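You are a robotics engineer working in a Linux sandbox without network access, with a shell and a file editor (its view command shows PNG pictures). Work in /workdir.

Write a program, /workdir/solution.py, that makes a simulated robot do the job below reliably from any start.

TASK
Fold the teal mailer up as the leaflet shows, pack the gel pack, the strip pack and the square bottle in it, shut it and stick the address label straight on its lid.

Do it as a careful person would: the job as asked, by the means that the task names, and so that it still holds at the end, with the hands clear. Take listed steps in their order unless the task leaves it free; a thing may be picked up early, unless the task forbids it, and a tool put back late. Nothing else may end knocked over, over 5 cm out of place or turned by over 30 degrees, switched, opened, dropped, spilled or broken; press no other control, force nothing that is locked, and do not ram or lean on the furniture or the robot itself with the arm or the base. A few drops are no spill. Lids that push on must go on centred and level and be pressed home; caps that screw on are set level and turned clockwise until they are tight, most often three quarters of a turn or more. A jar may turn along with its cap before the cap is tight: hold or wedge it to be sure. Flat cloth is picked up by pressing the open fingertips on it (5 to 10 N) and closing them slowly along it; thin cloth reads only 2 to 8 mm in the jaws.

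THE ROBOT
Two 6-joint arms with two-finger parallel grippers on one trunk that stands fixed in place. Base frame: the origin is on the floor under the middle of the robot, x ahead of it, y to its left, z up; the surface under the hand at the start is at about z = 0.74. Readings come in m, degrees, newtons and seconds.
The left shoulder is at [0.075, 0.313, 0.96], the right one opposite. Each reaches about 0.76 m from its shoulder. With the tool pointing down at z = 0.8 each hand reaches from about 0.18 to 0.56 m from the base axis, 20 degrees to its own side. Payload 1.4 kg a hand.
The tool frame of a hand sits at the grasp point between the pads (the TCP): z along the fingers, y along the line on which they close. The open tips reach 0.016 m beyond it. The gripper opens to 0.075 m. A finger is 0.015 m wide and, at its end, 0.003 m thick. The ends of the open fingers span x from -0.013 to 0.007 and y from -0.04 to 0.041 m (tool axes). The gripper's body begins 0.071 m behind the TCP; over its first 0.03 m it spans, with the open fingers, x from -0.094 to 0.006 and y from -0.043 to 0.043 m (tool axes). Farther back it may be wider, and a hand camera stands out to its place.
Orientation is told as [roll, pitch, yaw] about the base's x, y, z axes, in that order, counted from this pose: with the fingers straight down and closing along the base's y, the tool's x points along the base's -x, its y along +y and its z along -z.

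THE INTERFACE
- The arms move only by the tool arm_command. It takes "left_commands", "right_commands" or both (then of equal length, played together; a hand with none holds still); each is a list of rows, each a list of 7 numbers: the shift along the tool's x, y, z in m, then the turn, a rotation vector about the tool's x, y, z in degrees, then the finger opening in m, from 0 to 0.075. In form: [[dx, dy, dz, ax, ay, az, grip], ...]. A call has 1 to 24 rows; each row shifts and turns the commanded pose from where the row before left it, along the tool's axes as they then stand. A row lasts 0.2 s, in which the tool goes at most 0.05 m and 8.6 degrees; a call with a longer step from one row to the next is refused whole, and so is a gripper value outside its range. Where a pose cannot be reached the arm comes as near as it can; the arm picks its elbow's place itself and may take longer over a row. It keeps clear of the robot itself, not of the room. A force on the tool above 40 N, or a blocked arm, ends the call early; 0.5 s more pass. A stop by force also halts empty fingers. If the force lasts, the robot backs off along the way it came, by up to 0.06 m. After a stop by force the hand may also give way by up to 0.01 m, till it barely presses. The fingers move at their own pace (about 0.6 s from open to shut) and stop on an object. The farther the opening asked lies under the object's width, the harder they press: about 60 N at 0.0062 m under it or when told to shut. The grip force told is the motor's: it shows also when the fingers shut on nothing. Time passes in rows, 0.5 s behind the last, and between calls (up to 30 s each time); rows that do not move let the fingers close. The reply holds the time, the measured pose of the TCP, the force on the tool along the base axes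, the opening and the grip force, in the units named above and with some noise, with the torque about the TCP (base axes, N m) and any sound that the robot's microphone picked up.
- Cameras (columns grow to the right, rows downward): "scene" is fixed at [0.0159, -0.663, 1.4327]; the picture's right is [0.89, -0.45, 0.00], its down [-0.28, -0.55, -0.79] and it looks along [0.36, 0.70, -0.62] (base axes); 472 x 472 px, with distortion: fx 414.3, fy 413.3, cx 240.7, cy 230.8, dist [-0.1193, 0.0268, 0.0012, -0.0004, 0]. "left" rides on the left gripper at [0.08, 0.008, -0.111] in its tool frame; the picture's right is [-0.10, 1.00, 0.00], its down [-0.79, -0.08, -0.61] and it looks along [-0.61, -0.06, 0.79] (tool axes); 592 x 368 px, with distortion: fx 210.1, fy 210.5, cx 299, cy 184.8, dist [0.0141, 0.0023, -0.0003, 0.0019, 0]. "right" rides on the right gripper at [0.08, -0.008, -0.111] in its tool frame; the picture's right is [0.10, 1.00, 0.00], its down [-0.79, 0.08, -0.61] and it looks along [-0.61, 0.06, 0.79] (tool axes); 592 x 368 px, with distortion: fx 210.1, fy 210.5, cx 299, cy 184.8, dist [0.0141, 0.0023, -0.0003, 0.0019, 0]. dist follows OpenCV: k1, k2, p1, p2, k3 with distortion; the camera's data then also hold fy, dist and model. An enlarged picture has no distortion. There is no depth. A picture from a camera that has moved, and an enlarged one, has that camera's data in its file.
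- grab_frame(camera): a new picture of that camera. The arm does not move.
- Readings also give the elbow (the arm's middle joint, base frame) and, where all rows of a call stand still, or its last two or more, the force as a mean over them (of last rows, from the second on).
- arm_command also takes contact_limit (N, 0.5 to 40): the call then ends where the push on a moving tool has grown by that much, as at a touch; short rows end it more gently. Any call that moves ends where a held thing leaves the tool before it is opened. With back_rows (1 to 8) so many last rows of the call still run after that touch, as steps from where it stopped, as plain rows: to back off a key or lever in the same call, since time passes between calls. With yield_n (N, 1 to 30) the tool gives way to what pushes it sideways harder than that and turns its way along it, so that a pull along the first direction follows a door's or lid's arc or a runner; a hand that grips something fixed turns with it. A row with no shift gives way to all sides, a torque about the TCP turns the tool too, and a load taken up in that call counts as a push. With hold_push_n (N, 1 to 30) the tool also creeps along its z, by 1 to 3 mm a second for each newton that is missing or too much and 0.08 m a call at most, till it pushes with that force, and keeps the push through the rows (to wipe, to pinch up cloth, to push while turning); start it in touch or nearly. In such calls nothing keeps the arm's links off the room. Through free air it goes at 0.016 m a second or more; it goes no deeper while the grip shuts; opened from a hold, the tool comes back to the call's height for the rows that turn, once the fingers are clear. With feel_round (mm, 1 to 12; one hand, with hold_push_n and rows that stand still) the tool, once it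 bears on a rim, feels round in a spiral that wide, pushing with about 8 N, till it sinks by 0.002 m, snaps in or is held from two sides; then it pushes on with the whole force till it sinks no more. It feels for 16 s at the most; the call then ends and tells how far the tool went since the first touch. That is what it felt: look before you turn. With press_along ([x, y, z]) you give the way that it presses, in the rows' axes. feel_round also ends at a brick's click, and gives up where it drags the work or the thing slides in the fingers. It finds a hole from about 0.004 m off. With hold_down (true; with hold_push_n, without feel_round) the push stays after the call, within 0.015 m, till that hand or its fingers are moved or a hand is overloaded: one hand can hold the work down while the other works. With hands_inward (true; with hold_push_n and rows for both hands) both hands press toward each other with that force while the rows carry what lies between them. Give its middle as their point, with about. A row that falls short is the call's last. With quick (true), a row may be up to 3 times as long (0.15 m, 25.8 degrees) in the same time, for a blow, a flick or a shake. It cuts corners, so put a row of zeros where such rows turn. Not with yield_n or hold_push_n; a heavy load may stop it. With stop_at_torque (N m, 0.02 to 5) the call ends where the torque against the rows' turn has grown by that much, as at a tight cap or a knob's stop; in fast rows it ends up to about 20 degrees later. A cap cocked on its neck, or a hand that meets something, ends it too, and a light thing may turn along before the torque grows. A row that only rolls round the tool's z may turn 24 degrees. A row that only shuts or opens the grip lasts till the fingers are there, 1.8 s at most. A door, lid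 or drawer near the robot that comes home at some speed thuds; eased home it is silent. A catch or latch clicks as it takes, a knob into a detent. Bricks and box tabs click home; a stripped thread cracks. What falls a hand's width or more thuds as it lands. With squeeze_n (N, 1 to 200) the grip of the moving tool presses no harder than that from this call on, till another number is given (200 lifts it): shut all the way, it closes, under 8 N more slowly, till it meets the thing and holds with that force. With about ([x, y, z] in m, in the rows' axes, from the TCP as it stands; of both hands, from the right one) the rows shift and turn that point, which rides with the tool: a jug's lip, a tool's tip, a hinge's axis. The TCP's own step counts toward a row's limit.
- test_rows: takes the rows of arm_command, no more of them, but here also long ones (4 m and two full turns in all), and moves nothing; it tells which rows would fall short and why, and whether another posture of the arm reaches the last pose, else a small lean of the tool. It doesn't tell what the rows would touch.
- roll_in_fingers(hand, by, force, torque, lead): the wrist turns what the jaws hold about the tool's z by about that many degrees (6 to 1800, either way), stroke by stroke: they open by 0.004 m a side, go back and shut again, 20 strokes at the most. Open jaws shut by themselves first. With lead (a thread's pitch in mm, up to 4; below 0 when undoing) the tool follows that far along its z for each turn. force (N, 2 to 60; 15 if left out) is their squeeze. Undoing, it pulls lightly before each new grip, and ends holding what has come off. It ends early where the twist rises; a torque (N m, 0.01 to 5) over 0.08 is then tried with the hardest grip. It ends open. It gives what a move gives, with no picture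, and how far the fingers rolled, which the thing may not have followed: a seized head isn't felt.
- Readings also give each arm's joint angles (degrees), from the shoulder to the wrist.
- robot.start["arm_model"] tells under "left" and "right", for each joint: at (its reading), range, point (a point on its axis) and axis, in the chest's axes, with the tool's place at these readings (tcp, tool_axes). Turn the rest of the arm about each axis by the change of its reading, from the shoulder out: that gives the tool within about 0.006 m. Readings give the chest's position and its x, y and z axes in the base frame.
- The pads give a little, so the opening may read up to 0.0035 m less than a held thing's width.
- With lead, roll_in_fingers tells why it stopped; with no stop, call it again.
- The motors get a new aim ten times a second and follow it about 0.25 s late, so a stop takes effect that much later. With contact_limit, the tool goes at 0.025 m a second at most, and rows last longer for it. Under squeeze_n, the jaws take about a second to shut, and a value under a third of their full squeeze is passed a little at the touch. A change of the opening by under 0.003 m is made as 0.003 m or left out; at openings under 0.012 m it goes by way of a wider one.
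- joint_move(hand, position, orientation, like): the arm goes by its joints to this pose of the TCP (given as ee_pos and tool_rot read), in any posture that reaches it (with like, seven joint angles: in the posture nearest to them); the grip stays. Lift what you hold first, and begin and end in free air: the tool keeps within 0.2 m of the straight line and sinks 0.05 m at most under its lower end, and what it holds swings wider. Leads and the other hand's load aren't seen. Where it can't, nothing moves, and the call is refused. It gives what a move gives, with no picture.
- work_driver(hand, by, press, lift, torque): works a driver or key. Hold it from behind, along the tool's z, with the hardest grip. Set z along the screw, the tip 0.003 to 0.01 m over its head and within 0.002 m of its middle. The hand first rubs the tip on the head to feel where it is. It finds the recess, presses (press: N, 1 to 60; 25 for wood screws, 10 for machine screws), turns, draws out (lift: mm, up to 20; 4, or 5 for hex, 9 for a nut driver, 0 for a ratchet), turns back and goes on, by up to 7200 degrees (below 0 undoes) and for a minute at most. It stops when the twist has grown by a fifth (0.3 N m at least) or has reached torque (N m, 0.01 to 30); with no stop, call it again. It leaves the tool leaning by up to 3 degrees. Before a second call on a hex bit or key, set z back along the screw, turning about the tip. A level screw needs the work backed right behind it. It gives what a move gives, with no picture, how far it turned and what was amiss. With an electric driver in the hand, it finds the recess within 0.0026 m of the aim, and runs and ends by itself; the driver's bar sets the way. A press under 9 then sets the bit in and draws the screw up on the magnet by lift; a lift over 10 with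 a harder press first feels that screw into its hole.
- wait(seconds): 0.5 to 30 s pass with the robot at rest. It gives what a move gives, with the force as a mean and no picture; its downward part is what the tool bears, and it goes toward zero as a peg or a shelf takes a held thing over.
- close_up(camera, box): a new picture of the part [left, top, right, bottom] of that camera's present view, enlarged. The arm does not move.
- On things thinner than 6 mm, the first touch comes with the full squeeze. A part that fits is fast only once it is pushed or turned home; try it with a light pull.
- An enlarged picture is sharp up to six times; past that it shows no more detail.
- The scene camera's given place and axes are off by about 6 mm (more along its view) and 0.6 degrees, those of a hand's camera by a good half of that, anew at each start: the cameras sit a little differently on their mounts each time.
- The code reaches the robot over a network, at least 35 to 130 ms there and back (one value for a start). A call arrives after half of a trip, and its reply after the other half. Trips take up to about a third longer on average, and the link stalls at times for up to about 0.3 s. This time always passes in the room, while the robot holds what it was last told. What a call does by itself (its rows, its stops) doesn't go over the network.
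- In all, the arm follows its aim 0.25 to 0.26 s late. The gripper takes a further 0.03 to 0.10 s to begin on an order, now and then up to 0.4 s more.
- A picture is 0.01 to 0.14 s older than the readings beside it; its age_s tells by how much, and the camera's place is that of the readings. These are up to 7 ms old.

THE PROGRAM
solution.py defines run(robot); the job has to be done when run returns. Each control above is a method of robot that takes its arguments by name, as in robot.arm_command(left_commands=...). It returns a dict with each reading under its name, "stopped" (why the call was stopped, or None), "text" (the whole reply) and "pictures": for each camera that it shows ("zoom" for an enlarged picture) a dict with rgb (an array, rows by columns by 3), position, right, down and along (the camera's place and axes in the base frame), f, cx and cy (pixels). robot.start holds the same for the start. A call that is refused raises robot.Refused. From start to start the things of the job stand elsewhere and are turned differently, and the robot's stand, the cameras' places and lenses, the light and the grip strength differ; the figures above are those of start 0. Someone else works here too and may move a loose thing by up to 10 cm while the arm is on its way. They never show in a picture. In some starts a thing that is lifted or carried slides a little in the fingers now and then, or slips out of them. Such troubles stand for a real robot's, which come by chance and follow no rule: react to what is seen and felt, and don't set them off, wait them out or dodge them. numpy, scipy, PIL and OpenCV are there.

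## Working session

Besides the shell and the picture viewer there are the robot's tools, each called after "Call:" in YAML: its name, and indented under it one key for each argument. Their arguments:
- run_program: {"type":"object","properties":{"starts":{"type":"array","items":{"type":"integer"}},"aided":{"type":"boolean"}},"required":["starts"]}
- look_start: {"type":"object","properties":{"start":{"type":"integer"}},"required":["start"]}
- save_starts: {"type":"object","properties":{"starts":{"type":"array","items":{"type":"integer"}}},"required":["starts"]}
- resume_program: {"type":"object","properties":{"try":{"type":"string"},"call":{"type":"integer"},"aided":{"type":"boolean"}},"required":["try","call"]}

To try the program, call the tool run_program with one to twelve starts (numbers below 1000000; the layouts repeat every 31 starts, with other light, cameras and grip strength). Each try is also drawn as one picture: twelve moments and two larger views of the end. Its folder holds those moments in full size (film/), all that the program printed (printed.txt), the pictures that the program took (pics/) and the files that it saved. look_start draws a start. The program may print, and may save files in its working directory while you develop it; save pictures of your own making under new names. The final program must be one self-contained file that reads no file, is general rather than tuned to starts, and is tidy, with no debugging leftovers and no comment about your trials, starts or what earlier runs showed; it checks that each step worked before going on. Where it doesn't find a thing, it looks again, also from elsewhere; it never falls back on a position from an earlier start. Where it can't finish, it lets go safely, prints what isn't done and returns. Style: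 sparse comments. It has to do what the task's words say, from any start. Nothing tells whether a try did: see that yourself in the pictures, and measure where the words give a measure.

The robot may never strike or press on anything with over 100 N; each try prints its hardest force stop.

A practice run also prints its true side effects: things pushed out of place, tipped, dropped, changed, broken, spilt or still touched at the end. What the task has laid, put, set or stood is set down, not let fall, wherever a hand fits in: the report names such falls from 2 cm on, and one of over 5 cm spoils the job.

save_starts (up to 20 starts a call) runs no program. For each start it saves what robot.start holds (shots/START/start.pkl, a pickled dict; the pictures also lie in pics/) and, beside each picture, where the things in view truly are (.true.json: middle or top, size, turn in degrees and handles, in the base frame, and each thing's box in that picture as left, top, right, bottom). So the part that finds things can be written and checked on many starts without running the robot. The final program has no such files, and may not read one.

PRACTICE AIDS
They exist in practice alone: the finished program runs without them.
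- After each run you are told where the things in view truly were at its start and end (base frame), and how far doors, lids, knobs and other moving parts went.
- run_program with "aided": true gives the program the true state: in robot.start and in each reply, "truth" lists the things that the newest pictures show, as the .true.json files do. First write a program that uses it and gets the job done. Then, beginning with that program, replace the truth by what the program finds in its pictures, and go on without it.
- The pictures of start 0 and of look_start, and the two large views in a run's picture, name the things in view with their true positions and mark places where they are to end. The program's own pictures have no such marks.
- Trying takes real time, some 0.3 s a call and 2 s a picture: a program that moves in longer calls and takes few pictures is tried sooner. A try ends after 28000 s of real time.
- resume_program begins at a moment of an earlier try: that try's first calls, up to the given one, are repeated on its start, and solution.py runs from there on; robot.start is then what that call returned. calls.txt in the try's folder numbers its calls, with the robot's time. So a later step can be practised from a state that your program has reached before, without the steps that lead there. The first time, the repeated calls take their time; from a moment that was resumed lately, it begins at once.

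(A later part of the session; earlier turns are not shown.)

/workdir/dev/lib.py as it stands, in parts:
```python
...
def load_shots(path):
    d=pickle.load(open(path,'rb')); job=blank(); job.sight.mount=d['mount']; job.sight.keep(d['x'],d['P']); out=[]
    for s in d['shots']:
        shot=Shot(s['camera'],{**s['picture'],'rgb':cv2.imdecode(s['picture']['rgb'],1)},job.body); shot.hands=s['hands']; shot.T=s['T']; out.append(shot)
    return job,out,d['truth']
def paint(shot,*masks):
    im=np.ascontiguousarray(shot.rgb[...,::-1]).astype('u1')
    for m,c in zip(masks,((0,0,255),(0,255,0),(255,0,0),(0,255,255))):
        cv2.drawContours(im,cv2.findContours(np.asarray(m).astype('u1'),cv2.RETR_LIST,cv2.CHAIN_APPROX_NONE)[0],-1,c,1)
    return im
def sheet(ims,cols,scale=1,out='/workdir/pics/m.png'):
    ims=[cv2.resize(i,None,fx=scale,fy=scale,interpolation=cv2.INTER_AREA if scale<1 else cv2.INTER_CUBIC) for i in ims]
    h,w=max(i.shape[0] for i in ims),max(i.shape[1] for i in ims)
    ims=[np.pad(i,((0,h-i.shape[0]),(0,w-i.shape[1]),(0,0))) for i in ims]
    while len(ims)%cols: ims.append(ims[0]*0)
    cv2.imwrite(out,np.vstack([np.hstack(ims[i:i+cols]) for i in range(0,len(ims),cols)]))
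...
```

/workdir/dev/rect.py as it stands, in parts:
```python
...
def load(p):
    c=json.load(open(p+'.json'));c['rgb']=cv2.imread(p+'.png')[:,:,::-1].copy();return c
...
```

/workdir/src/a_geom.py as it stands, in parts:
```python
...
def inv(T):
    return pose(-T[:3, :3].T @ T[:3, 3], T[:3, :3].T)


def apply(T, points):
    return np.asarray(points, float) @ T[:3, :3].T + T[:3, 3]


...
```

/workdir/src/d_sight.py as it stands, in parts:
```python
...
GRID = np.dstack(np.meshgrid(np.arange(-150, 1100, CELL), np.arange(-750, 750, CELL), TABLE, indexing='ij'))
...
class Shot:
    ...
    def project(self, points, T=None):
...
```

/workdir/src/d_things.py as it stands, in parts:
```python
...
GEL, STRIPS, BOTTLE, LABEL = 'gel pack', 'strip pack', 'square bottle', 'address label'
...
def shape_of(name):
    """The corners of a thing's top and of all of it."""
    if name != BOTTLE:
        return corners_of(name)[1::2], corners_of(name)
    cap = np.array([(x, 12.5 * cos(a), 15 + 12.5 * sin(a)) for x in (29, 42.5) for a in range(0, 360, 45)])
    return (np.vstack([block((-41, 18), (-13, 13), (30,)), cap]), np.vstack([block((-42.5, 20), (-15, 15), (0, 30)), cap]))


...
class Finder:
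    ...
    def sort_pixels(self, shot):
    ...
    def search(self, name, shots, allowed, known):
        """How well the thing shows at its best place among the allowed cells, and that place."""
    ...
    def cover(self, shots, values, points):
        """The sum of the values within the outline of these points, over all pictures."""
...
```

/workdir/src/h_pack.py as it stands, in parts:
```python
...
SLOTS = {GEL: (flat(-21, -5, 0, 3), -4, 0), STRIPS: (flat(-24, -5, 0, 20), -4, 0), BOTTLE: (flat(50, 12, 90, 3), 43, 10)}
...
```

```bash
cd /workdir && cat src/d_things.py | sed -n 1,142p; cat > /tmp/ins.py <<'E'
exec(open('/workdir/dev/lib.py').read())
for r in sorted(glob.glob('/workdir/runs/120_start*')):
    fs=sorted(glob.glob(r+'/shots_*_inside.pkl'))
    if not fs: continue
    d=pickle.load(open(r+'/state_fill.pkl','rb')); out=[]
    for f,name in zip(fs,SLOTS):
        job,shots,truth=load_shots(f); job.finder.free,job.finder.tints=d['finder']; job.finder.sort_pixels(shots[0])
        inside = (abs(apply(inv(job.sight.place), GRID)[..., :2]) < (70, 35)).all(2)
        score, place = job.finder.search(name, shots, inside, {})
        out.append(f"{name[:3]} {score:.2f} {apply(inv(job.sight.place),place[:3,3])[:2].round() if place is not None else ''}")
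    print(r[-2:],*out)
E
python3 /tmp/ins.py
```

```text
# ---------------------------------------------------------------- seeing the other things

GEL, STRIPS, BOTTLE, LABEL = 'gel pack', 'strip pack', 'square bottle', 'address label'
SIZES = {GEL: vec(90, 48, 17), STRIPS: vec(85, 36, 17), BOTTLE: vec(85, 30, 30), LABEL: vec(92, 92, 0)}
FEEDER_TOP = 75.0
FEEDER = block((-60, 60), (-22, 96), (-FEEDER_TOP, 0))
# What fills a thing's outline, and a colour that covers at least this share of a part of it.
LOOKS = {GEL: ('thing', 'blue', block((-45, 45), (-24, 24), (0,)), 0.35),
         STRIPS: ('thing', 'yellow', block((-42, 42), (-18, 18), (0,)), 0.12),
         BOTTLE: ('thing', 'blue', block((26, 42), (-10, 10), (0,)), 0.5),
         LABEL: ('white', 'dark', block((-50, 50), (54, 90), (0,)), 0.8)}


def corners_of(name, margin=0):
    x, y, z = SIZES[name]
    return block((-x / 2 - margin, x / 2 + margin), (-y / 2 - margin, y / 2 + margin), (0, z))


def shape_of(name):
    """The corners of a thing's top and of all of it."""
    if name != BOTTLE:
        return corners_of(name)[1::2], corners_of(name)
    cap = np.array([(x, 12.5 * cos(a), 15 + 12.5 * sin(a)) for x in (29, 42.5) for a in range(0, 360, 45)])
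    return (np.vstack([block((-41, 18), (-13, 13), (30,)), cap]), np.vstack([block((-42.5, 20), (-15, 15), (0, 30)), cap]))


def morph(mask, operation, size):
    return cv2.morphologyEx(mask.astype('u1'), operation, cv2.getStructuringElement(cv2.MORPH_ELLIPSE, (size, size))) > 0


def climb(score, count, steps=(4, 2, 1, 0.4)):
    """Offsets that raise the score as far as ever smaller steps can."""
    x = np.zeros(count)
    best = score(x)
    for step in steps:
        for _ in range(12):
            value, tried = max(((score(x + d), x + d) for d in np.vstack([np.eye(count), -np.eye(count)]) * step),
                               key=lambda pair: pair[0])
            if value <= best:
                break
            best, x = value, tried
    return x


class Finder:
    """Finds things by their colours, which are judged against the table's."""

    def __init__(self, sight):
        self.sight, self.tints, self.free = sight, {}, True

    def sort_pixels(self, shot):
        shot.T = self.sight.camera_of(shot, self.sight.x)
        shot.masked = self.sight.hand_mask(shot, 9)
        rgb = cv2.blur(shot.rgb, (3, 3)) + 6
        uv = np.mgrid[4:rgb.shape[1]:8, 4:rgb.shape[0]:8].reshape(2, -1).T
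        (x, y, _), (r, g, b) = shot.on_level(uv, TABLE).T, rgb[uv[:, 1], uv[:, 0]].T
        bare = (shot.rays(uv)[:, 2] < 0) & (abs(x - 500) < 150) & (abs(y) < 550) & (r > 1.1 * b) & (b > 0.55 * r) & (g > 80)
        if bare.sum() > 150 or shot.camera not in self.tints and bare.any():
            self.tints[shot.camera] = np.median(np.c_[r, g, b][bare], 0)
        r, g, b = cv2.split(np.log(rgb / self.tints.get(shot.camera, (190, 175, 150))).astype('f4'))
        table = (abs(b - r) < 0.11) & (abs(b - g) < 0.11) & (g > -0.8)
        teal = (g - r > 0.45) & (b - g < 0.38)
        shot.kinds = {'table': morph(table, cv2.MORPH_OPEN, 5), 'thing': morph(morph(~(table | teal), cv2.MORPH_CLOSE, 3), cv2.MORPH_OPEN, 5),
                      'blue': (b - g > 0.38) & (b - r > 0.55), 'yellow': g - b > 0.2, 'dark': (g < -0.7) & ~teal,
                      'white': morph(morph((b - r > 0.11) & (g - r < 0.3) & (g > -0.3), cv2.MORPH_OPEN, 3),
                                     cv2.MORPH_CLOSE, 9)}
        shot.kinds.update({'not card': ~teal, 'not card or blue': ~teal & (b - r < 0.4)})

    def from_above(self, shots, height, *kinds):
        """For each kind of pixel, how much of it the pictures show at the cells of a level."""
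        sums, total = np.zeros((len(kinds), *GRID.shape[:2]), 'f4'), 1e-12
        for shot in shots:
            uv, ray = shot.project(GRID + Z * height), shot.T[:3, 3] - GRID - Z * height
            weight = shot.within(uv) * (1 - sample(shot.masked, uv)) * ray[..., 2] ** 2 / (ray ** 2).sum(2) ** 2
            sums += [weight * sample(shot.kinds[kind].astype('f4'), uv) for kind in kinds]
            total = total + weight
        return sums / total

    def search(self, name, shots, allowed, known):
        """How well the thing shows at its best place among the allowed cells, and that place."""
        filling, colour, part, share = LOOKS[name]
        low = FEEDER_TOP if name == LABEL else 0
        filled, coloured = self.from_above(shots, low + 0.7 * SIZES[name][2], filling, colour)
        if name != LABEL:
            filled *= self.free
        for other, place in known.items():
            if other != name:
                near = (abs(apply(inv(place), GRID)[..., :2]) < SIZES[other][:2] / 2 + 2).all(2)
                filled[near] = coloured[near] = 0

        def scores(yaw):
            inner, outer = ([corners_of(name, margin)] for margin in (6, 14))
            rim = stencil(outer, yaw)
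            hole = stencil(inner, yaw)
            rim -= np.pad(hole, (len(rim) - len(hole)) // 2)
            return (allowed * mean_under(filled, stencil([corners_of(name, -3)], yaw)) * (1 - mean_under(filled, rim))
                    * np.minimum(1, mean_under(coloured, stencil([part], yaw)) / share))

        score, place = best_place(scores, 10)
        return score, shifted(place, Z * low)

    def cover(self, shots, values, points):
        """The sum of the values within the outline of these points, over all pictures."""
        total = 0
        for shot, value in zip(shots, values):
            mask, uv = np.zeros(value.shape, 'u1'), np.clip(shot.project(points), -2000, 2000)
            cv2.fillConvexPoly(mask, cv2.convexHull((uv * 16).astype('i4')), 1, shift=4)
            total += cv2.mean(value, mask)[0] * cv2.countNonZero(mask)
        return total

    def refine(self, name, shots, place, free=(0, 1, 5), kind=None):
        """Moves the thing's outlines onto its pixels, by these of its shifts and turns."""
        values = [(2 * shot.kinds[kind or LOOKS[name][0]] - 1) * (1 - shot.masked) for shot in shots]

        def moved(offsets):
            x = np.zeros(6)
            x[list(free)] = offsets
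            return place @ pose(x[:3], turn(x[3:]))

        def score(offsets):
            return sum(self.cover(shots, values, apply(moved(offsets), points)) for points in shape_of(name))

        place = moved(climb(score, len(free)))
        if name == LABEL:
            values = [(2 * (shot.kinds['dark'] | shot.kinds['white']) - 1) * (1 - shot.masked) for shot in shots]
            return max((place @ flat(0, 0, 90 * k, 0) for k in range(4)), key=lambda T: self.cover(shots, values, apply(T, FEEDER)))
        return place

    def free_table(self, shots):
        """The x of the table's near edge, and points along the other borders of its free part."""
        bare = morph(np.any([self.from_above([shot], 0, 'table')[0] > 0.9 for shot in shots], 0), cv2.MORPH_OPEN, 5)
        starts = GRID[(bare & (GRID[..., 0] > 160)).argmax(0), 0, 0]
        edge = np.median(starts[abs(abs(GRID[0, :, 1]) - 400) < 130])
        card = apply(self.sight.place, np.vstack(list(POINTS.values())))
        covered = np.zeros(bare.shape, bool)
        covered[tuple(((card - GRID[0, 0])[:, :2] / CELL).astype(int).T)] = True
        _, parts = cv2.connectedComponents(morph(bare | covered, cv2.MORPH_CLOSE, 21).astype('u1'))
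        free = parts == np.bincount(parts[covered]).argmax()
        self.free = morph(free, cv2.MORPH_DILATE, 5)
        return edge, GRID[morph(free, cv2.MORPH_DILATE, 3) & ~free & (GRID[..., 0] > edge + 30)][::3]


48 gel 1.00 [-22. -10.] str 0.76 [-0. -7.] squ 0.04 [50. 35.]
50 gel 1.00 [-18.  -7.] str 0.87 [-12.  -6.] squ 0.00 [-24.  30.]
53 gel 1.00 [-17.  -5.] str 0.64 [-2. -8.] squ 0.35 [54. 34.]
55 gel 1.00 [-18.  -5.] str 0.91 [-14.  -8.] squ 0.06 [47. 35.]
57 gel 0.99 [-14.  -9.] str 0.75 [-9. -8.] squ 0.06 [54. 35.]
59 gel 0.99 [-17.  -7.] str 0.94 [-12.  -4.] squ 0.54 [44. 34.]
61 gel 1.00 [-21.  -7.] str 0.95 [-12.  -8.] squ 0.52 [48. 35.]
64 gel 0.99 [-18.  -6.] str 0.89 [-12. -10.] squ 0.06 [54. 35.]
65 gel 1.00 [-12.  -7.] str 0.95 [-12.  -7.] squ 0.13 [46. 34.]
66 gel 1.00 [-17.  -8.] str 0.92 [-11.  -7.] squ 0.08 [44. 35.]
69 gel 1.00 [-22.  -5.] str 0.91 [-19.  -8.] squ 0.56 [49. 34.]
```

```bash
cd /workdir && cat > /tmp/ins.py <<'E'
exec(open('/workdir/dev/lib.py').read())
ims=[]
for r in sorted(glob.glob('/workdir/runs/120_start*')):
    fs=sorted(glob.glob(r+'/shots_*_inside.pkl'))
    if not fs: continue
    d=pickle.load(open(r+'/state_fill.pkl','rb')); out=[]
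    for f,name in zip(fs,SLOTS):
        job,shots,truth=load_shots(f); job.finder.free,job.finder.tints=d['finder']; job.finder.sort_pixels(shots[0]); s=shots[0]
        for n in SLOTS:
            pts=apply(job.sight.place@SLOTS[n][0],shape_of(n)[0]); shown=1-s.masked
            kind={GEL:'blue',STRIPS:'not card or blue',BOTTLE:'not card'}[n]
            a,b=(job.finder.cover([s],[v.astype('f4')],pts) for v in (s.kinds[kind]*shown,shown))
            out.append(f"{a/max(b,1):.2f}({b:.0f})")
        out.append('|')
    m=np.zeros(s.masked.shape,'u1'); cv2.fillConvexPoly(m,cv2.convexHull(s.project(pts).astype('i4')),1)
    ims.append(paint(s,m,s.masked>.5)[::-1,::-1])
    print(r[-2:],*out)
sheet(ims[:6],3,0.9)
E
rm -f pics/m.png; python3 /tmp/ins.py
```

```text
48 0.51(4797) 0.38(3963) 0.00(1253) | 0.08(4236) 0.92(3482) 0.00(949) | 0.00(3200) 0.48(1971) 0.29(950) |
50 0.55(4932) 0.37(4097) 0.00(1290) | 0.09(4272) 0.91(3509) 0.00(970) | 0.00(3400) 0.23(2072) 0.12(1010) |
53 0.55(4656) 0.38(3850) 0.00(1218) | 0.05(4204) 0.96(3441) 0.00(925) | 0.00(3108) 0.49(1914) 0.33(936) |
55 0.55(5082) 0.37(4232) 0.00(1266) | 0.07(4498) 0.94(3735) 0.00(984) | 0.00(3555) 0.57(2206) 0.36(1093) |
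57 0.52(5245) 0.34(4391) 0.00(1388) | 0.05(4507) 0.95(3720) 0.00(991) | 0.00(3719) 0.59(2303) 0.38(1116) |
59 0.55(4228) 0.37(3448) 0.00(1074) | 0.09(3646) 0.96(2975) 0.00(795) | 0.00(3485) 0.66(2133) 0.41(1027) |
61 0.55(4220) 0.37(3449) 0.00(977) | 0.07(3409) 0.97(2817) 0.00(644) | 0.00(3157) 0.65(1950) 0.39(960) |
64 0.52(4975) 0.36(4133) 0.00(1212) | 0.07(4270) 0.92(3517) 0.00(932) | 0.00(3709) 0.52(2324) 0.29(1148) |
65 0.52(5187) 0.34(4326) 0.00(1320) | 0.08(4507) 0.96(3719) 0.00(1013) | 0.00(3472) 0.55(2115) 0.31(1020) |
66 0.53(4638) 0.38(3834) 0.00(1191) | 0.05(4018) 0.97(3299) 0.00(889) | 0.00(3026) 0.34(1844) 0.18(895) |
69 0.51(4868) 0.37(4041) 0.00(1252) | 0.08(4168) 0.96(3419) 0.00(901) | 0.00(3245) 0.62(2018) 0.41(994) |
```

View /workdir/pics/m.png

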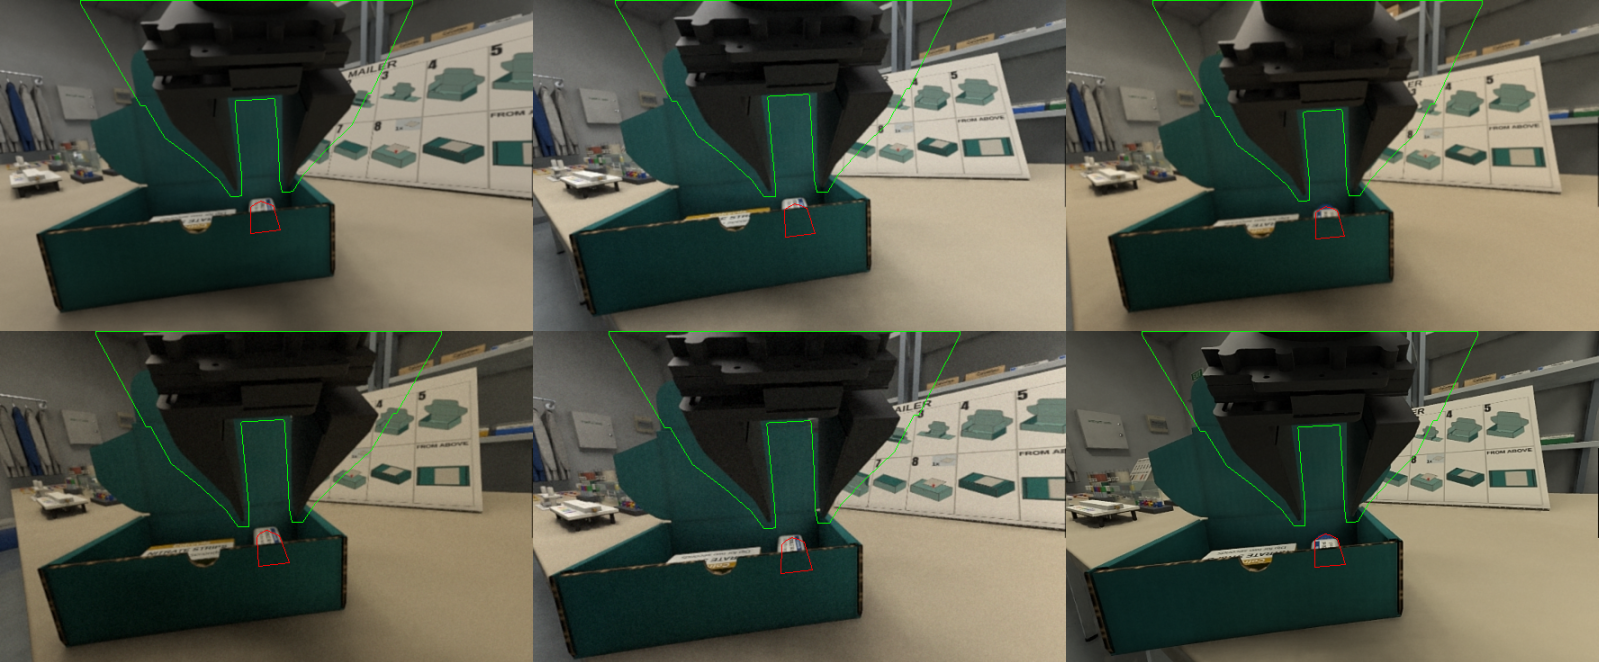

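```bash
cd /workdir; cat exp/e60.py; cat dev/build.py; cat src/h_pack.py
```

```text
def experiment(job):
    job.work()
import sys,glob,base64,pickle
src=''.join(open(f).read() for f in sorted(glob.glob('src/*.py')))
blob=None
if len(sys.argv)>2:
    blob=[]
    for p in sys.argv[2:]:
        raw=open(p,'rb').read();blob.append(base64.b64encode(raw));print(p,'resume at call',pickle.loads(raw)['n'])
open('solution.py','w').write(src+open('dev/devtools.py').read()+f'\nBLOB={blob!r}\n'+open(sys.argv[1]).read())
compile(open('solution.py').read(),'s','exec')


# ---------------------------------------------------------------- the things to pack

# Where each lies in the mailer, how the hand leans as it sets it down, and how far before that place it comes down.
SLOTS = {GEL: (flat(-21, -5, 0, 3), -4, 0), STRIPS: (flat(-24, -5, 0, 20), -4, 0), BOTTLE: (flat(50, 12, 90, 3), 43, 10)}
CLEAR_FROM = 335


def grasp(name, place, flip, lean):
    """The fingertips across a thing that lies at this place."""
    height = SIZES[name][2]
    tip = max(6, height - 13)
    return place @ hand((cos(flip) * (height - tip) / 2 * np.tan(np.radians(lean)), 0, tip), flip, lean)


class Packer(Closer):
    carried = None

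    def pick_aims(self, name, place, *stance):
        T, wide = grasp(name, place, *stance), min(75, SIZES[name][1] + 30)
        return [Aim(in_reach(self.left, backed(T, 75)), wide), Aim(T, wide, touch=(name,)),
                Aim(shifted(T, Z * 38), SIZES[name][1], touch=(name,))]

    def holds(self, name):
        return -3.5 < self.left.width - SIZES[name][1] < 3

    def glance(self, arm):
        shot = self.sight.shoot(arm.name)
        self.finder.sort_pixels(shot)
        return shot

    def seek(self, arm, name):
        self.park(arm)
        shots = self.overview([arm])
        for shot in shots:
            self.finder.sort_pixels(shot)
        keep_shots(self, 'lost', shots)
        if not self.find(name, shots):
            raise Failure(f'the {name} is not to be seen')

    def spot(self, name):
        """Looks again from where the left hand is; tells whether the thing still lies where it was."""
        arm, old = self.left, self.places[name]
        if not self.find(name, [self.glance(arm)], old):
            self.seek(arm, name)
            return False
        change = inv(old) @ self.places[name]
        if abs(bearing(change[:, 0])) > 90:
            self.note_thing(name, self.places[name] @ flat(0, 0, 180, 0))
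        return np.linalg.norm(change[:2, 3]) < 20 and abs(wrap(bearing(change[:, 0]), 180)) < 15

    def pick(self, name, flip, lean):
        arm = self.left
        views = [backed(grasp(name, self.places[name], flip, less), 75) for less in np.linspace(min(lean, 5), lean, 8)]
        view = next((T for T in views if arm.room(T) > 6), in_reach(arm, views[-1]))
        self.travel(arm, Aim(view, min(75, SIZES[name][1] + 30)), rest=1)
        if not self.spot(name):
            return False
        above, there, lifted = self.pick_aims(name, self.places[name], flip, lean)
        if min(arm.room(there.T), arm.room(lifted.T)) < 3:
            return False
        self.go(arm, above, Aim(backed(there.T, 35), there.grip))
        self.go(arm, there, speed=90, rest=1)
        self.go(arm, Aim(there.T, 0), rest=8, squeeze_n=10)
        if arm.width > SIZES[name][1] + 1:
            self.go(arm, Aim(there.T, 0), rest=5)
        log('picked', name, arm.width, state(self, arm))
        self.in_hand = inv(arm.at) @ self.places[name]
        if self.holds(name):
            self.go(arm, Aim(lifted.T, 0), speed=80)
        if not self.holds(name):
            self.go(arm, Aim(arm.goal, there.grip), above, squeeze_n=200)
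            return False
        del self.things[name]
        self.carried = name, flip, lean
        return True

    def lower(self, name, T, *way):
        """Lowers the held thing till it rests; tells whether it has got down to its place."""
        arm = self.left
        self.go(arm, *(way or [shifted(T, Z * 10)]), speed=70, rest=1)
        if not self.holds(name):
            return False
        self.go(arm, Aim(T, 0, -Z * 1.5), speed=25, rest=1)
        log('down', name, state(self, arm))
        return arm.at[2, 3] < T[2, 3] + 9

    def release(self, name, place, T, play):
        arm = self.left
        self.go(arm, Aim(T, SIZES[name][1] + play), rest=3, squeeze_n=200)
        self.carried = None
        self.go(arm, backed(T, 30), in_reach(arm, backed(T, 85)), speed=90)
        self.note_thing(name, place)

    def put_back(self, name, *stance):
        """Returns the thing to where it was taken; False if it has left the fingers."""
        arm, (above, there, lifted) = self.left, self.pick_aims(name, self.places[name], *stance)
        if not self.holds(name):
            self.carried = None
            self.go(arm, Aim(arm.goal, above.grip), squeeze_n=200)
            return False
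        self.travel(arm, Aim(lifted.T, 0))
        rests = self.lower(name, there.T)
        self.release(name, self.places[name], there.T, 25)
        return rests

    def handy(self, name, place):
        """Whether a thing that lies here can be taken as it must be held for packing."""
        def free(aim):
            return self.left.room(aim.T) > 5 and Posture(1, aim.T, aim.grip).trunk_gap() > 12

        return (np.hypot(*place[:2, 3] - (60, 300)) < 510
                and any(all(map(free, self.pick_aims(name, place, flip, SLOTS[name][1]))) for flip in (0, 180)))

    def free_spots(self, name):
        """Places beside the work, the nearest first."""
        others = cKDTree(np.vstack([points for other, points in self.things.items() if other != name])[:, :2])
        spots, start = [], self.places[name]
        for x, y, yaw in block(np.arange(max(self.edge + 45, 290), 540, 15), np.arange(380, 560, 15), range(0, 360, 30)):
            spot = flat(x, y, yaw)
            corners = apply(spot, corners_of(name))
            if corners[:, 1].min() > CLEAR_FROM + 15 and corners[:, 0].min() > self.edge + 15 and np.hypot(x - 60, y - 300) < 490:
                gap = others.query(solid(spot, SIZES[name], 25)[:, :2])[0].min()
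                cost = np.linalg.norm((spot - start)[:2, 3]) / 5 + abs(wrap(yaw - bearing(start[:, 0]))) / 4
                spots += [(cost + 10 * max(0, 45 - gap) - min(y, 505) / 4, x, y, yaw)] * int(gap > 14)
        spots = (flat(*spot[1:]) for spot in sorted(spots))
        return list(itertools.islice((spot for spot in spots if self.handy(name, spot)), 31))

    def pull_near(self, name):
        """Hooks the shut fingertips behind a thing that lies too far out to be grasped, and draws it nearer."""
        arm = self.left

        def pulling(side, yaw, lean, beyond):
            place = self.places[name]
            out = unit((place[:3, 3] - (60, 300, 0)) * (1, 1, 0))
            across = place[:3, 1] * np.sign(place[:3, 1] @ out)
            T = hand(place[:3, 3] + across * (SIZES[name][1] / 2 + beyond) + Z * 7, bearing(out) + side * yaw, lean, bearing(out))
            drawn = shifted(T, -unit(across + out) * (beyond + 60))
            over = shifted(T, Z * (SIZES[name][2] + 8) - out * 10)
            return [{arm: aim} for aim in (Aim(in_reach(arm, backed(over, 50)), 0), Aim(over, 0), Aim(T, 0),
                                           Aim(drawn, 0, touch=(name,)), Aim(shifted(drawn, Z * 55 + out * 5), 0, touch=(name,)))]

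        stance = self.plan(pulling, (40, 42, 32), (50, 20, 22), SIGNS[1])
        self.travel(arm, pulling(*stance)[0][arm], rest=1)
        if self.spot(name):
            self.go(arm, *[scene[arm] for scene in pulling(*stance)[1:]], speed=70, rest=1)
            self.go(arm, in_reach(arm, backed(arm.goal, 50)), rest=1)
            self.note_thing(name, shifted(self.places[name], unit((vec(60, 300, TABLE) - self.places[name][:3, 3])) * 55))
            self.spot(name)

    def set_aside(self, name, clear_from=CLEAR_FROM):
        """Moves a thing that lies in the way of the folding, or too far out for packing, to a place beside the work."""
        arm = self.left
        for _ in range(9):
            if self.things[name][:, 1].min() > clear_from and self.handy(name, self.places[name]):
                return
            spots, start = self.free_spots(name), self.places[name]
            farther = shifted(start, 15 * unit(start[:3, 3] - (60, 300, TABLE)))
            log('spots', name, len(spots))
            if not spots:
                break

            def moving(k, flip, lean):
                return [{arm: aim} for place in (farther, start, spots[k]) for aim in self.pick_aims(name, place, flip, lean)]

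            try:
                choices = itertools.product({min(k, len(spots) - 1) for k in (0, 3, 10, 30)}, (0, 180))
                k, *stance = self.plan(moving, (10,), (32,), sorted(choices), 4)
            except NoRoom:
                self.pull_near(name)
                continue
            if self.pick(name, *stance):
                _, there, lifted = self.pick_aims(name, spots[k], *stance)
                self.go(arm, *joint_line(arm, arm.goal, lifted.T), speed=120)
                if self.lower(name, there.T):
                    self.release(name, spots[k], there.T, 25)
                    continue
                self.go(arm, lifted.T)
                if not self.put_back(name, *stance):
                    self.spot(name)
        raise Failure(f'the {name} cannot be moved aside')

    def make_room(self):
        for name in sorted(SLOTS, key=lambda name: np.hypot(*self.places[name][:2, 3] - (60, 400))):
            self.set_aside(name)
        self.park(self.left)

    def slot_aims(self, name, lean, slid=0, **changes):
        place, (slot, _, ahead) = changes.get('place', self.sight.place), SLOTS[name]
        T, width = grasp(name, place @ slot @ pose(-X * slid), 0, lean), SIZES[name][1]
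        over, changes = shifted(T, Z * 70 - place[:3, 1] * ahead), {**changes, 'back': 89, 'lid': 0}
        return [Aim(over, width, folds=changes), Aim(T, width, folds=changes, touch=[*SLOTS, *NAMES])]

    def way_in(self, name, lean):
        """Round the left wing and in over the wall, with less lean, which keeps the camera off the trunk."""
        T, y = self.slot_aims(name, 0.7 * lean)[0].T, SLOTS[name][0][1, 3] - 22
        return [pose(apply(self.sight.place, (*point, T[2, 3] - TABLE + abs(lean) / 3)), T)
                for point in ((-265, 50), (-190, y), (-35, y))]

    def slid_in_hand(self, name, flip):
        """How far the held thing lies off its place between the fingers, along its length."""
        expected = self.left.at @ self.in_hand
        shot = self.glance(self.left)
        keep_shots(self, 'over', [shot])
        seen = self.finder.refine(name, [shot], expected, (0, 4), 'not card or blue' if name == STRIPS else 'not card')
        log('in hand', (inv(expected) @ seen)[:3, 3], rotvec(inv(expected) @ seen))
        return (inv(expected) @ seen)[0, 3] * cos(flip)

    def lies_inside(self, name):
        """Whether a thing that has left the fingers shows inside the mailer."""
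        inside = (abs(apply(inv(self.sight.place), GRID)[..., :2]) < (70, 35)).all(2)
        score, place = self.finder.search(name, [self.glance(self.left)], inside, {})
        if score > 0.45:
            self.note_thing(name, place)
        return score > 0.45

    def pack(self, name):
        arm, (slot, usual, _) = self.left, SLOTS[name]

        def packing(flip, lean):
            between = Aim(hand((380, 300, 900), 0), 0)
            aims = self.pick_aims(name, self.places[name], flip, lean) + [between] + self.slot_aims(name, lean)
            return [{arm: aim} for aim in aims]

        for _ in range(5):
            self.set_aside(name, -np.inf)
            flip, lean = self.plan(packing, (usual,), (6,), ((0,), (180,)))
            if not self.pick(name, flip, lean):
                continue
            self.look(self.right, moved=6)
            over, way = self.slot_aims(name, lean)[0].T, self.way_in(name, lean)
            self.go(arm, *joint_line(arm, arm.goal, in_reach(arm, shifted(arm.goal, Z * 35))), speed=120)
            self.travel(arm, Aim(way[0], 0), *way[1:], over, speed=120, rest=1)
            self.look(self.right, moved=8)
            slid = self.slid_in_hand(name, flip) if self.holds(name) else np.inf
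            done = abs(slid) < 20
            if done:
                over, T = (aim.T for aim in self.slot_aims(name, lean, slid - np.clip(slid, -2, 2)))
                done = self.lower(name, T, over, shifted(over, -Z * 62), shifted(T, Z * 4))
                if not done:
                    self.go(arm, over)
            if done:
                self.release(name, self.sight.place @ slot, T, 6.5)
                keep_shots(self, 'inside', [self.glance(arm)])
                log('packed', in_box())
            done = done or not self.holds(name) and self.lies_inside(name)
            self.go(arm, *[shifted(T, Z * 15) for T in way[::-1]])
            if done:
                return
            if not self.put_back(name, flip, lean):
                self.spot(name)
        raise Failure(f'the {name} cannot be packed')

    def fill(self):
        def filling(*there):
            away = Aim(self.rest_pose(self.right), 0)
            scenes = [{self.left: self.slot_aims(name, lean, place=flat(*there))[1], self.right: away}
                      for name, (_, lean, _) in SLOTS.items()]
            return scenes + [{self.right: self.holding(flat(*there))}]

        self.set_tray(flat(*self.plan(filling, (max(self.edge + 50, 385), 10, -50), (30, 60, 15))))
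        save(self, 'tray')
        for name in SLOTS:
            self.pack(name)
        self.park(self.left)
        for name in SLOTS:
            del self.things[name]
```

```bash
cd /workdir; cat src/d_things.py; cat dev/ed.py
```

```text
# ---------------------------------------------------------------- seeing the other things

GEL, STRIPS, BOTTLE, LABEL = 'gel pack', 'strip pack', 'square bottle', 'address label'
SIZES = {GEL: vec(90, 48, 17), STRIPS: vec(85, 36, 17), BOTTLE: vec(85, 30, 30), LABEL: vec(92, 92, 0)}
FEEDER_TOP = 75.0
FEEDER = block((-60, 60), (-22, 96), (-FEEDER_TOP, 0))
# What fills a thing's outline, and a colour that covers at least this share of a part of it.
LOOKS = {GEL: ('thing', 'blue', block((-45, 45), (-24, 24), (0,)), 0.35),
         STRIPS: ('thing', 'yellow', block((-42, 42), (-18, 18), (0,)), 0.12),
         BOTTLE: ('thing', 'blue', block((26, 42), (-10, 10), (0,)), 0.5),
         LABEL: ('white', 'dark', block((-50, 50), (54, 90), (0,)), 0.8)}


def corners_of(name, margin=0):
    x, y, z = SIZES[name]
    return block((-x / 2 - margin, x / 2 + margin), (-y / 2 - margin, y / 2 + margin), (0, z))


def shape_of(name):
    """The corners of a thing's top and of all of it."""
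    if name != BOTTLE:
        return corners_of(name)[1::2], corners_of(name)
    cap = np.array([(x, 12.5 * cos(a), 15 + 12.5 * sin(a)) for x in (29, 42.5) for a in range(0, 360, 45)])
    return (np.vstack([block((-41, 18), (-13, 13), (30,)), cap]), np.vstack([block((-42.5, 20), (-15, 15), (0, 30)), cap]))


def morph(mask, operation, size):
    return cv2.morphologyEx(mask.astype('u1'), operation, cv2.getStructuringElement(cv2.MORPH_ELLIPSE, (size, size))) > 0


def climb(score, count, steps=(4, 2, 1, 0.4)):
    """Offsets that raise the score as far as ever smaller steps can."""
    x = np.zeros(count)
    best = score(x)
    for step in steps:
        for _ in range(12):
            value, tried = max(((score(x + d), x + d) for d in np.vstack([np.eye(count), -np.eye(count)]) * step),
                               key=lambda pair: pair[0])
            if value <= best:
                break
            best, x = value, tried
    return x


class Finder:
    """Finds things by their colours, which are judged against the table's."""

    def __init__(self, sight):
        self.sight, self.tints, self.free = sight, {}, True

    def sort_pixels(self, shot):
        shot.T = self.sight.camera_of(shot, self.sight.x)
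        shot.masked = self.sight.hand_mask(shot, 9)
        rgb = cv2.blur(shot.rgb, (3, 3)) + 6
        uv = np.mgrid[4:rgb.shape[1]:8, 4:rgb.shape[0]:8].reshape(2, -1).T
        (x, y, _), (r, g, b) = shot.on_level(uv, TABLE).T, rgb[uv[:, 1], uv[:, 0]].T
        bare = (shot.rays(uv)[:, 2] < 0) & (abs(x - 500) < 150) & (abs(y) < 550) & (r > 1.1 * b) & (b > 0.55 * r) & (g > 80)
        if bare.sum() > 150 or shot.camera not in self.tints and bare.any():
            self.tints[shot.camera] = np.median(np.c_[r, g, b][bare], 0)
        r, g, b = cv2.split(np.log(rgb / self.tints.get(shot.camera, (190, 175, 150))).astype('f4'))
        table = (abs(b - r) < 0.11) & (abs(b - g) < 0.11) & (g > -0.8)
        teal = (g - r > 0.45) & (b - g < 0.38)
        shot.kinds = {'table': morph(table, cv2.MORPH_OPEN, 5), 'thing': morph(morph(~(table | teal), cv2.MORPH_CLOSE, 3), cv2.MORPH_OPEN, 5),
                      'blue': (b - g > 0.38) & (b - r > 0.55), 'yellow': g - b > 0.2, 'dark': (g < -0.7) & ~teal,
                      'white': morph(morph((b - r > 0.11) & (g - r < 0.3) & (g > -0.3), cv2.MORPH_OPEN, 3),
                                     cv2.MORPH_CLOSE, 9)}
        shot.kinds.update({'not card': ~teal, 'not card or blue': ~teal & (b - r < 0.4)})

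    def from_above(self, shots, height, *kinds):
        """For each kind of pixel, how much of it the pictures show at the cells of a level."""
        sums, total = np.zeros((len(kinds), *GRID.shape[:2]), 'f4'), 1e-12
        for shot in shots:
            uv, ray = shot.project(GRID + Z * height), shot.T[:3, 3] - GRID - Z * height
            weight = shot.within(uv) * (1 - sample(shot.masked, uv)) * ray[..., 2] ** 2 / (ray ** 2).sum(2) ** 2
            sums += [weight * sample(shot.kinds[kind].astype('f4'), uv) for kind in kinds]
            total = total + weight
        return sums / total

    def search(self, name, shots, allowed, known):
        """How well the thing shows at its best place among the allowed cells, and that place."""
        filling, colour, part, share = LOOKS[name]
        low = FEEDER_TOP if name == LABEL else 0
        filled, coloured = self.from_above(shots, low + 0.7 * SIZES[name][2], filling, colour)
        if name != LABEL:
            filled *= self.free
        for other, place in known.items():
            if other != name:
                near = (abs(apply(inv(place), GRID)[..., :2]) < SIZES[other][:2] / 2 + 2).all(2)
                filled[near] = coloured[near] = 0

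        def scores(yaw):
            inner, outer = ([corners_of(name, margin)] for margin in (6, 14))
            rim = stencil(outer, yaw)
            hole = stencil(inner, yaw)
            rim -= np.pad(hole, (len(rim) - len(hole)) // 2)
            return (allowed * mean_under(filled, stencil([corners_of(name, -3)], yaw)) * (1 - mean_under(filled, rim))
                    * np.minimum(1, mean_under(coloured, stencil([part], yaw)) / share))

        score, place = best_place(scores, 10)
        return score, shifted(place, Z * low)

    def cover(self, shots, values, points):
        """The sum of the values within the outline of these points, over all pictures."""
        total = 0
        for shot, value in zip(shots, values):
            mask, uv = np.zeros(value.shape, 'u1'), np.clip(shot.project(points), -2000, 2000)
            cv2.fillConvexPoly(mask, cv2.convexHull((uv * 16).astype('i4')), 1, shift=4)
            total += cv2.mean(value, mask)[0] * cv2.countNonZero(mask)
        return total

    def refine(self, name, shots, place, free=(0, 1, 5), kind=None):
        """Moves the thing's outlines onto its pixels, by these of its shifts and turns."""
        values = [(2 * shot.kinds[kind or LOOKS[name][0]] - 1) * (1 - shot.masked) for shot in shots]

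        def moved(offsets):
            x = np.zeros(6)
            x[list(free)] = offsets
            return place @ pose(x[:3], turn(x[3:]))

        def score(offsets):
            return sum(self.cover(shots, values, apply(moved(offsets), points)) for points in shape_of(name))

        place = moved(climb(score, len(free)))
        if name == LABEL:
            values = [(2 * (shot.kinds['dark'] | shot.kinds['white']) - 1) * (1 - shot.masked) for shot in shots]
            return max((place @ flat(0, 0, 90 * k, 0) for k in range(4)), key=lambda T: self.cover(shots, values, apply(T, FEEDER)))
        return place

    def free_table(self, shots):
        """The x of the table's near edge, and points along the other borders of its free part."""
        bare = morph(np.any([self.from_above([shot], 0, 'table')[0] > 0.9 for shot in shots], 0), cv2.MORPH_OPEN, 5)
        starts = GRID[(bare & (GRID[..., 0] > 160)).argmax(0), 0, 0]
        edge = np.median(starts[abs(abs(GRID[0, :, 1]) - 400) < 130])
        card = apply(self.sight.place, np.vstack(list(POINTS.values())))
        covered = np.zeros(bare.shape, bool)
        covered[tuple(((card - GRID[0, 0])[:, :2] / CELL).astype(int).T)] = True
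        _, parts = cv2.connectedComponents(morph(bare | covered, cv2.MORPH_CLOSE, 21).astype('u1'))
        free = parts == np.bincount(parts[covered]).argmax()
        self.free = morph(free, cv2.MORPH_DILATE, 5)
        return edge, GRID[morph(free, cv2.MORPH_DILATE, 3) & ~free & (GRID[..., 0] > edge + 30)][::3]


def sub(p,a,b,cnt=1):
    s=open(p).read(); assert a in s,(p,a); open(p,'w').write(s.replace(a,b) if cnt==0 else s.replace(a,b,cnt))
def between(p,a,b,new):
    s=open(p).read(); i=s.index(a); j=s.index(b,i) if b else len(s); open(p,'w').write(s[:i]+new+s[j:])
A,B,M,R,D,E,F=('/workdir/src/'+n+'.py' for n in 'a_geom b_arm c_model c_room d_sight e_job f_fold'.split())
G='/workdir/src/g_lid.py'
```

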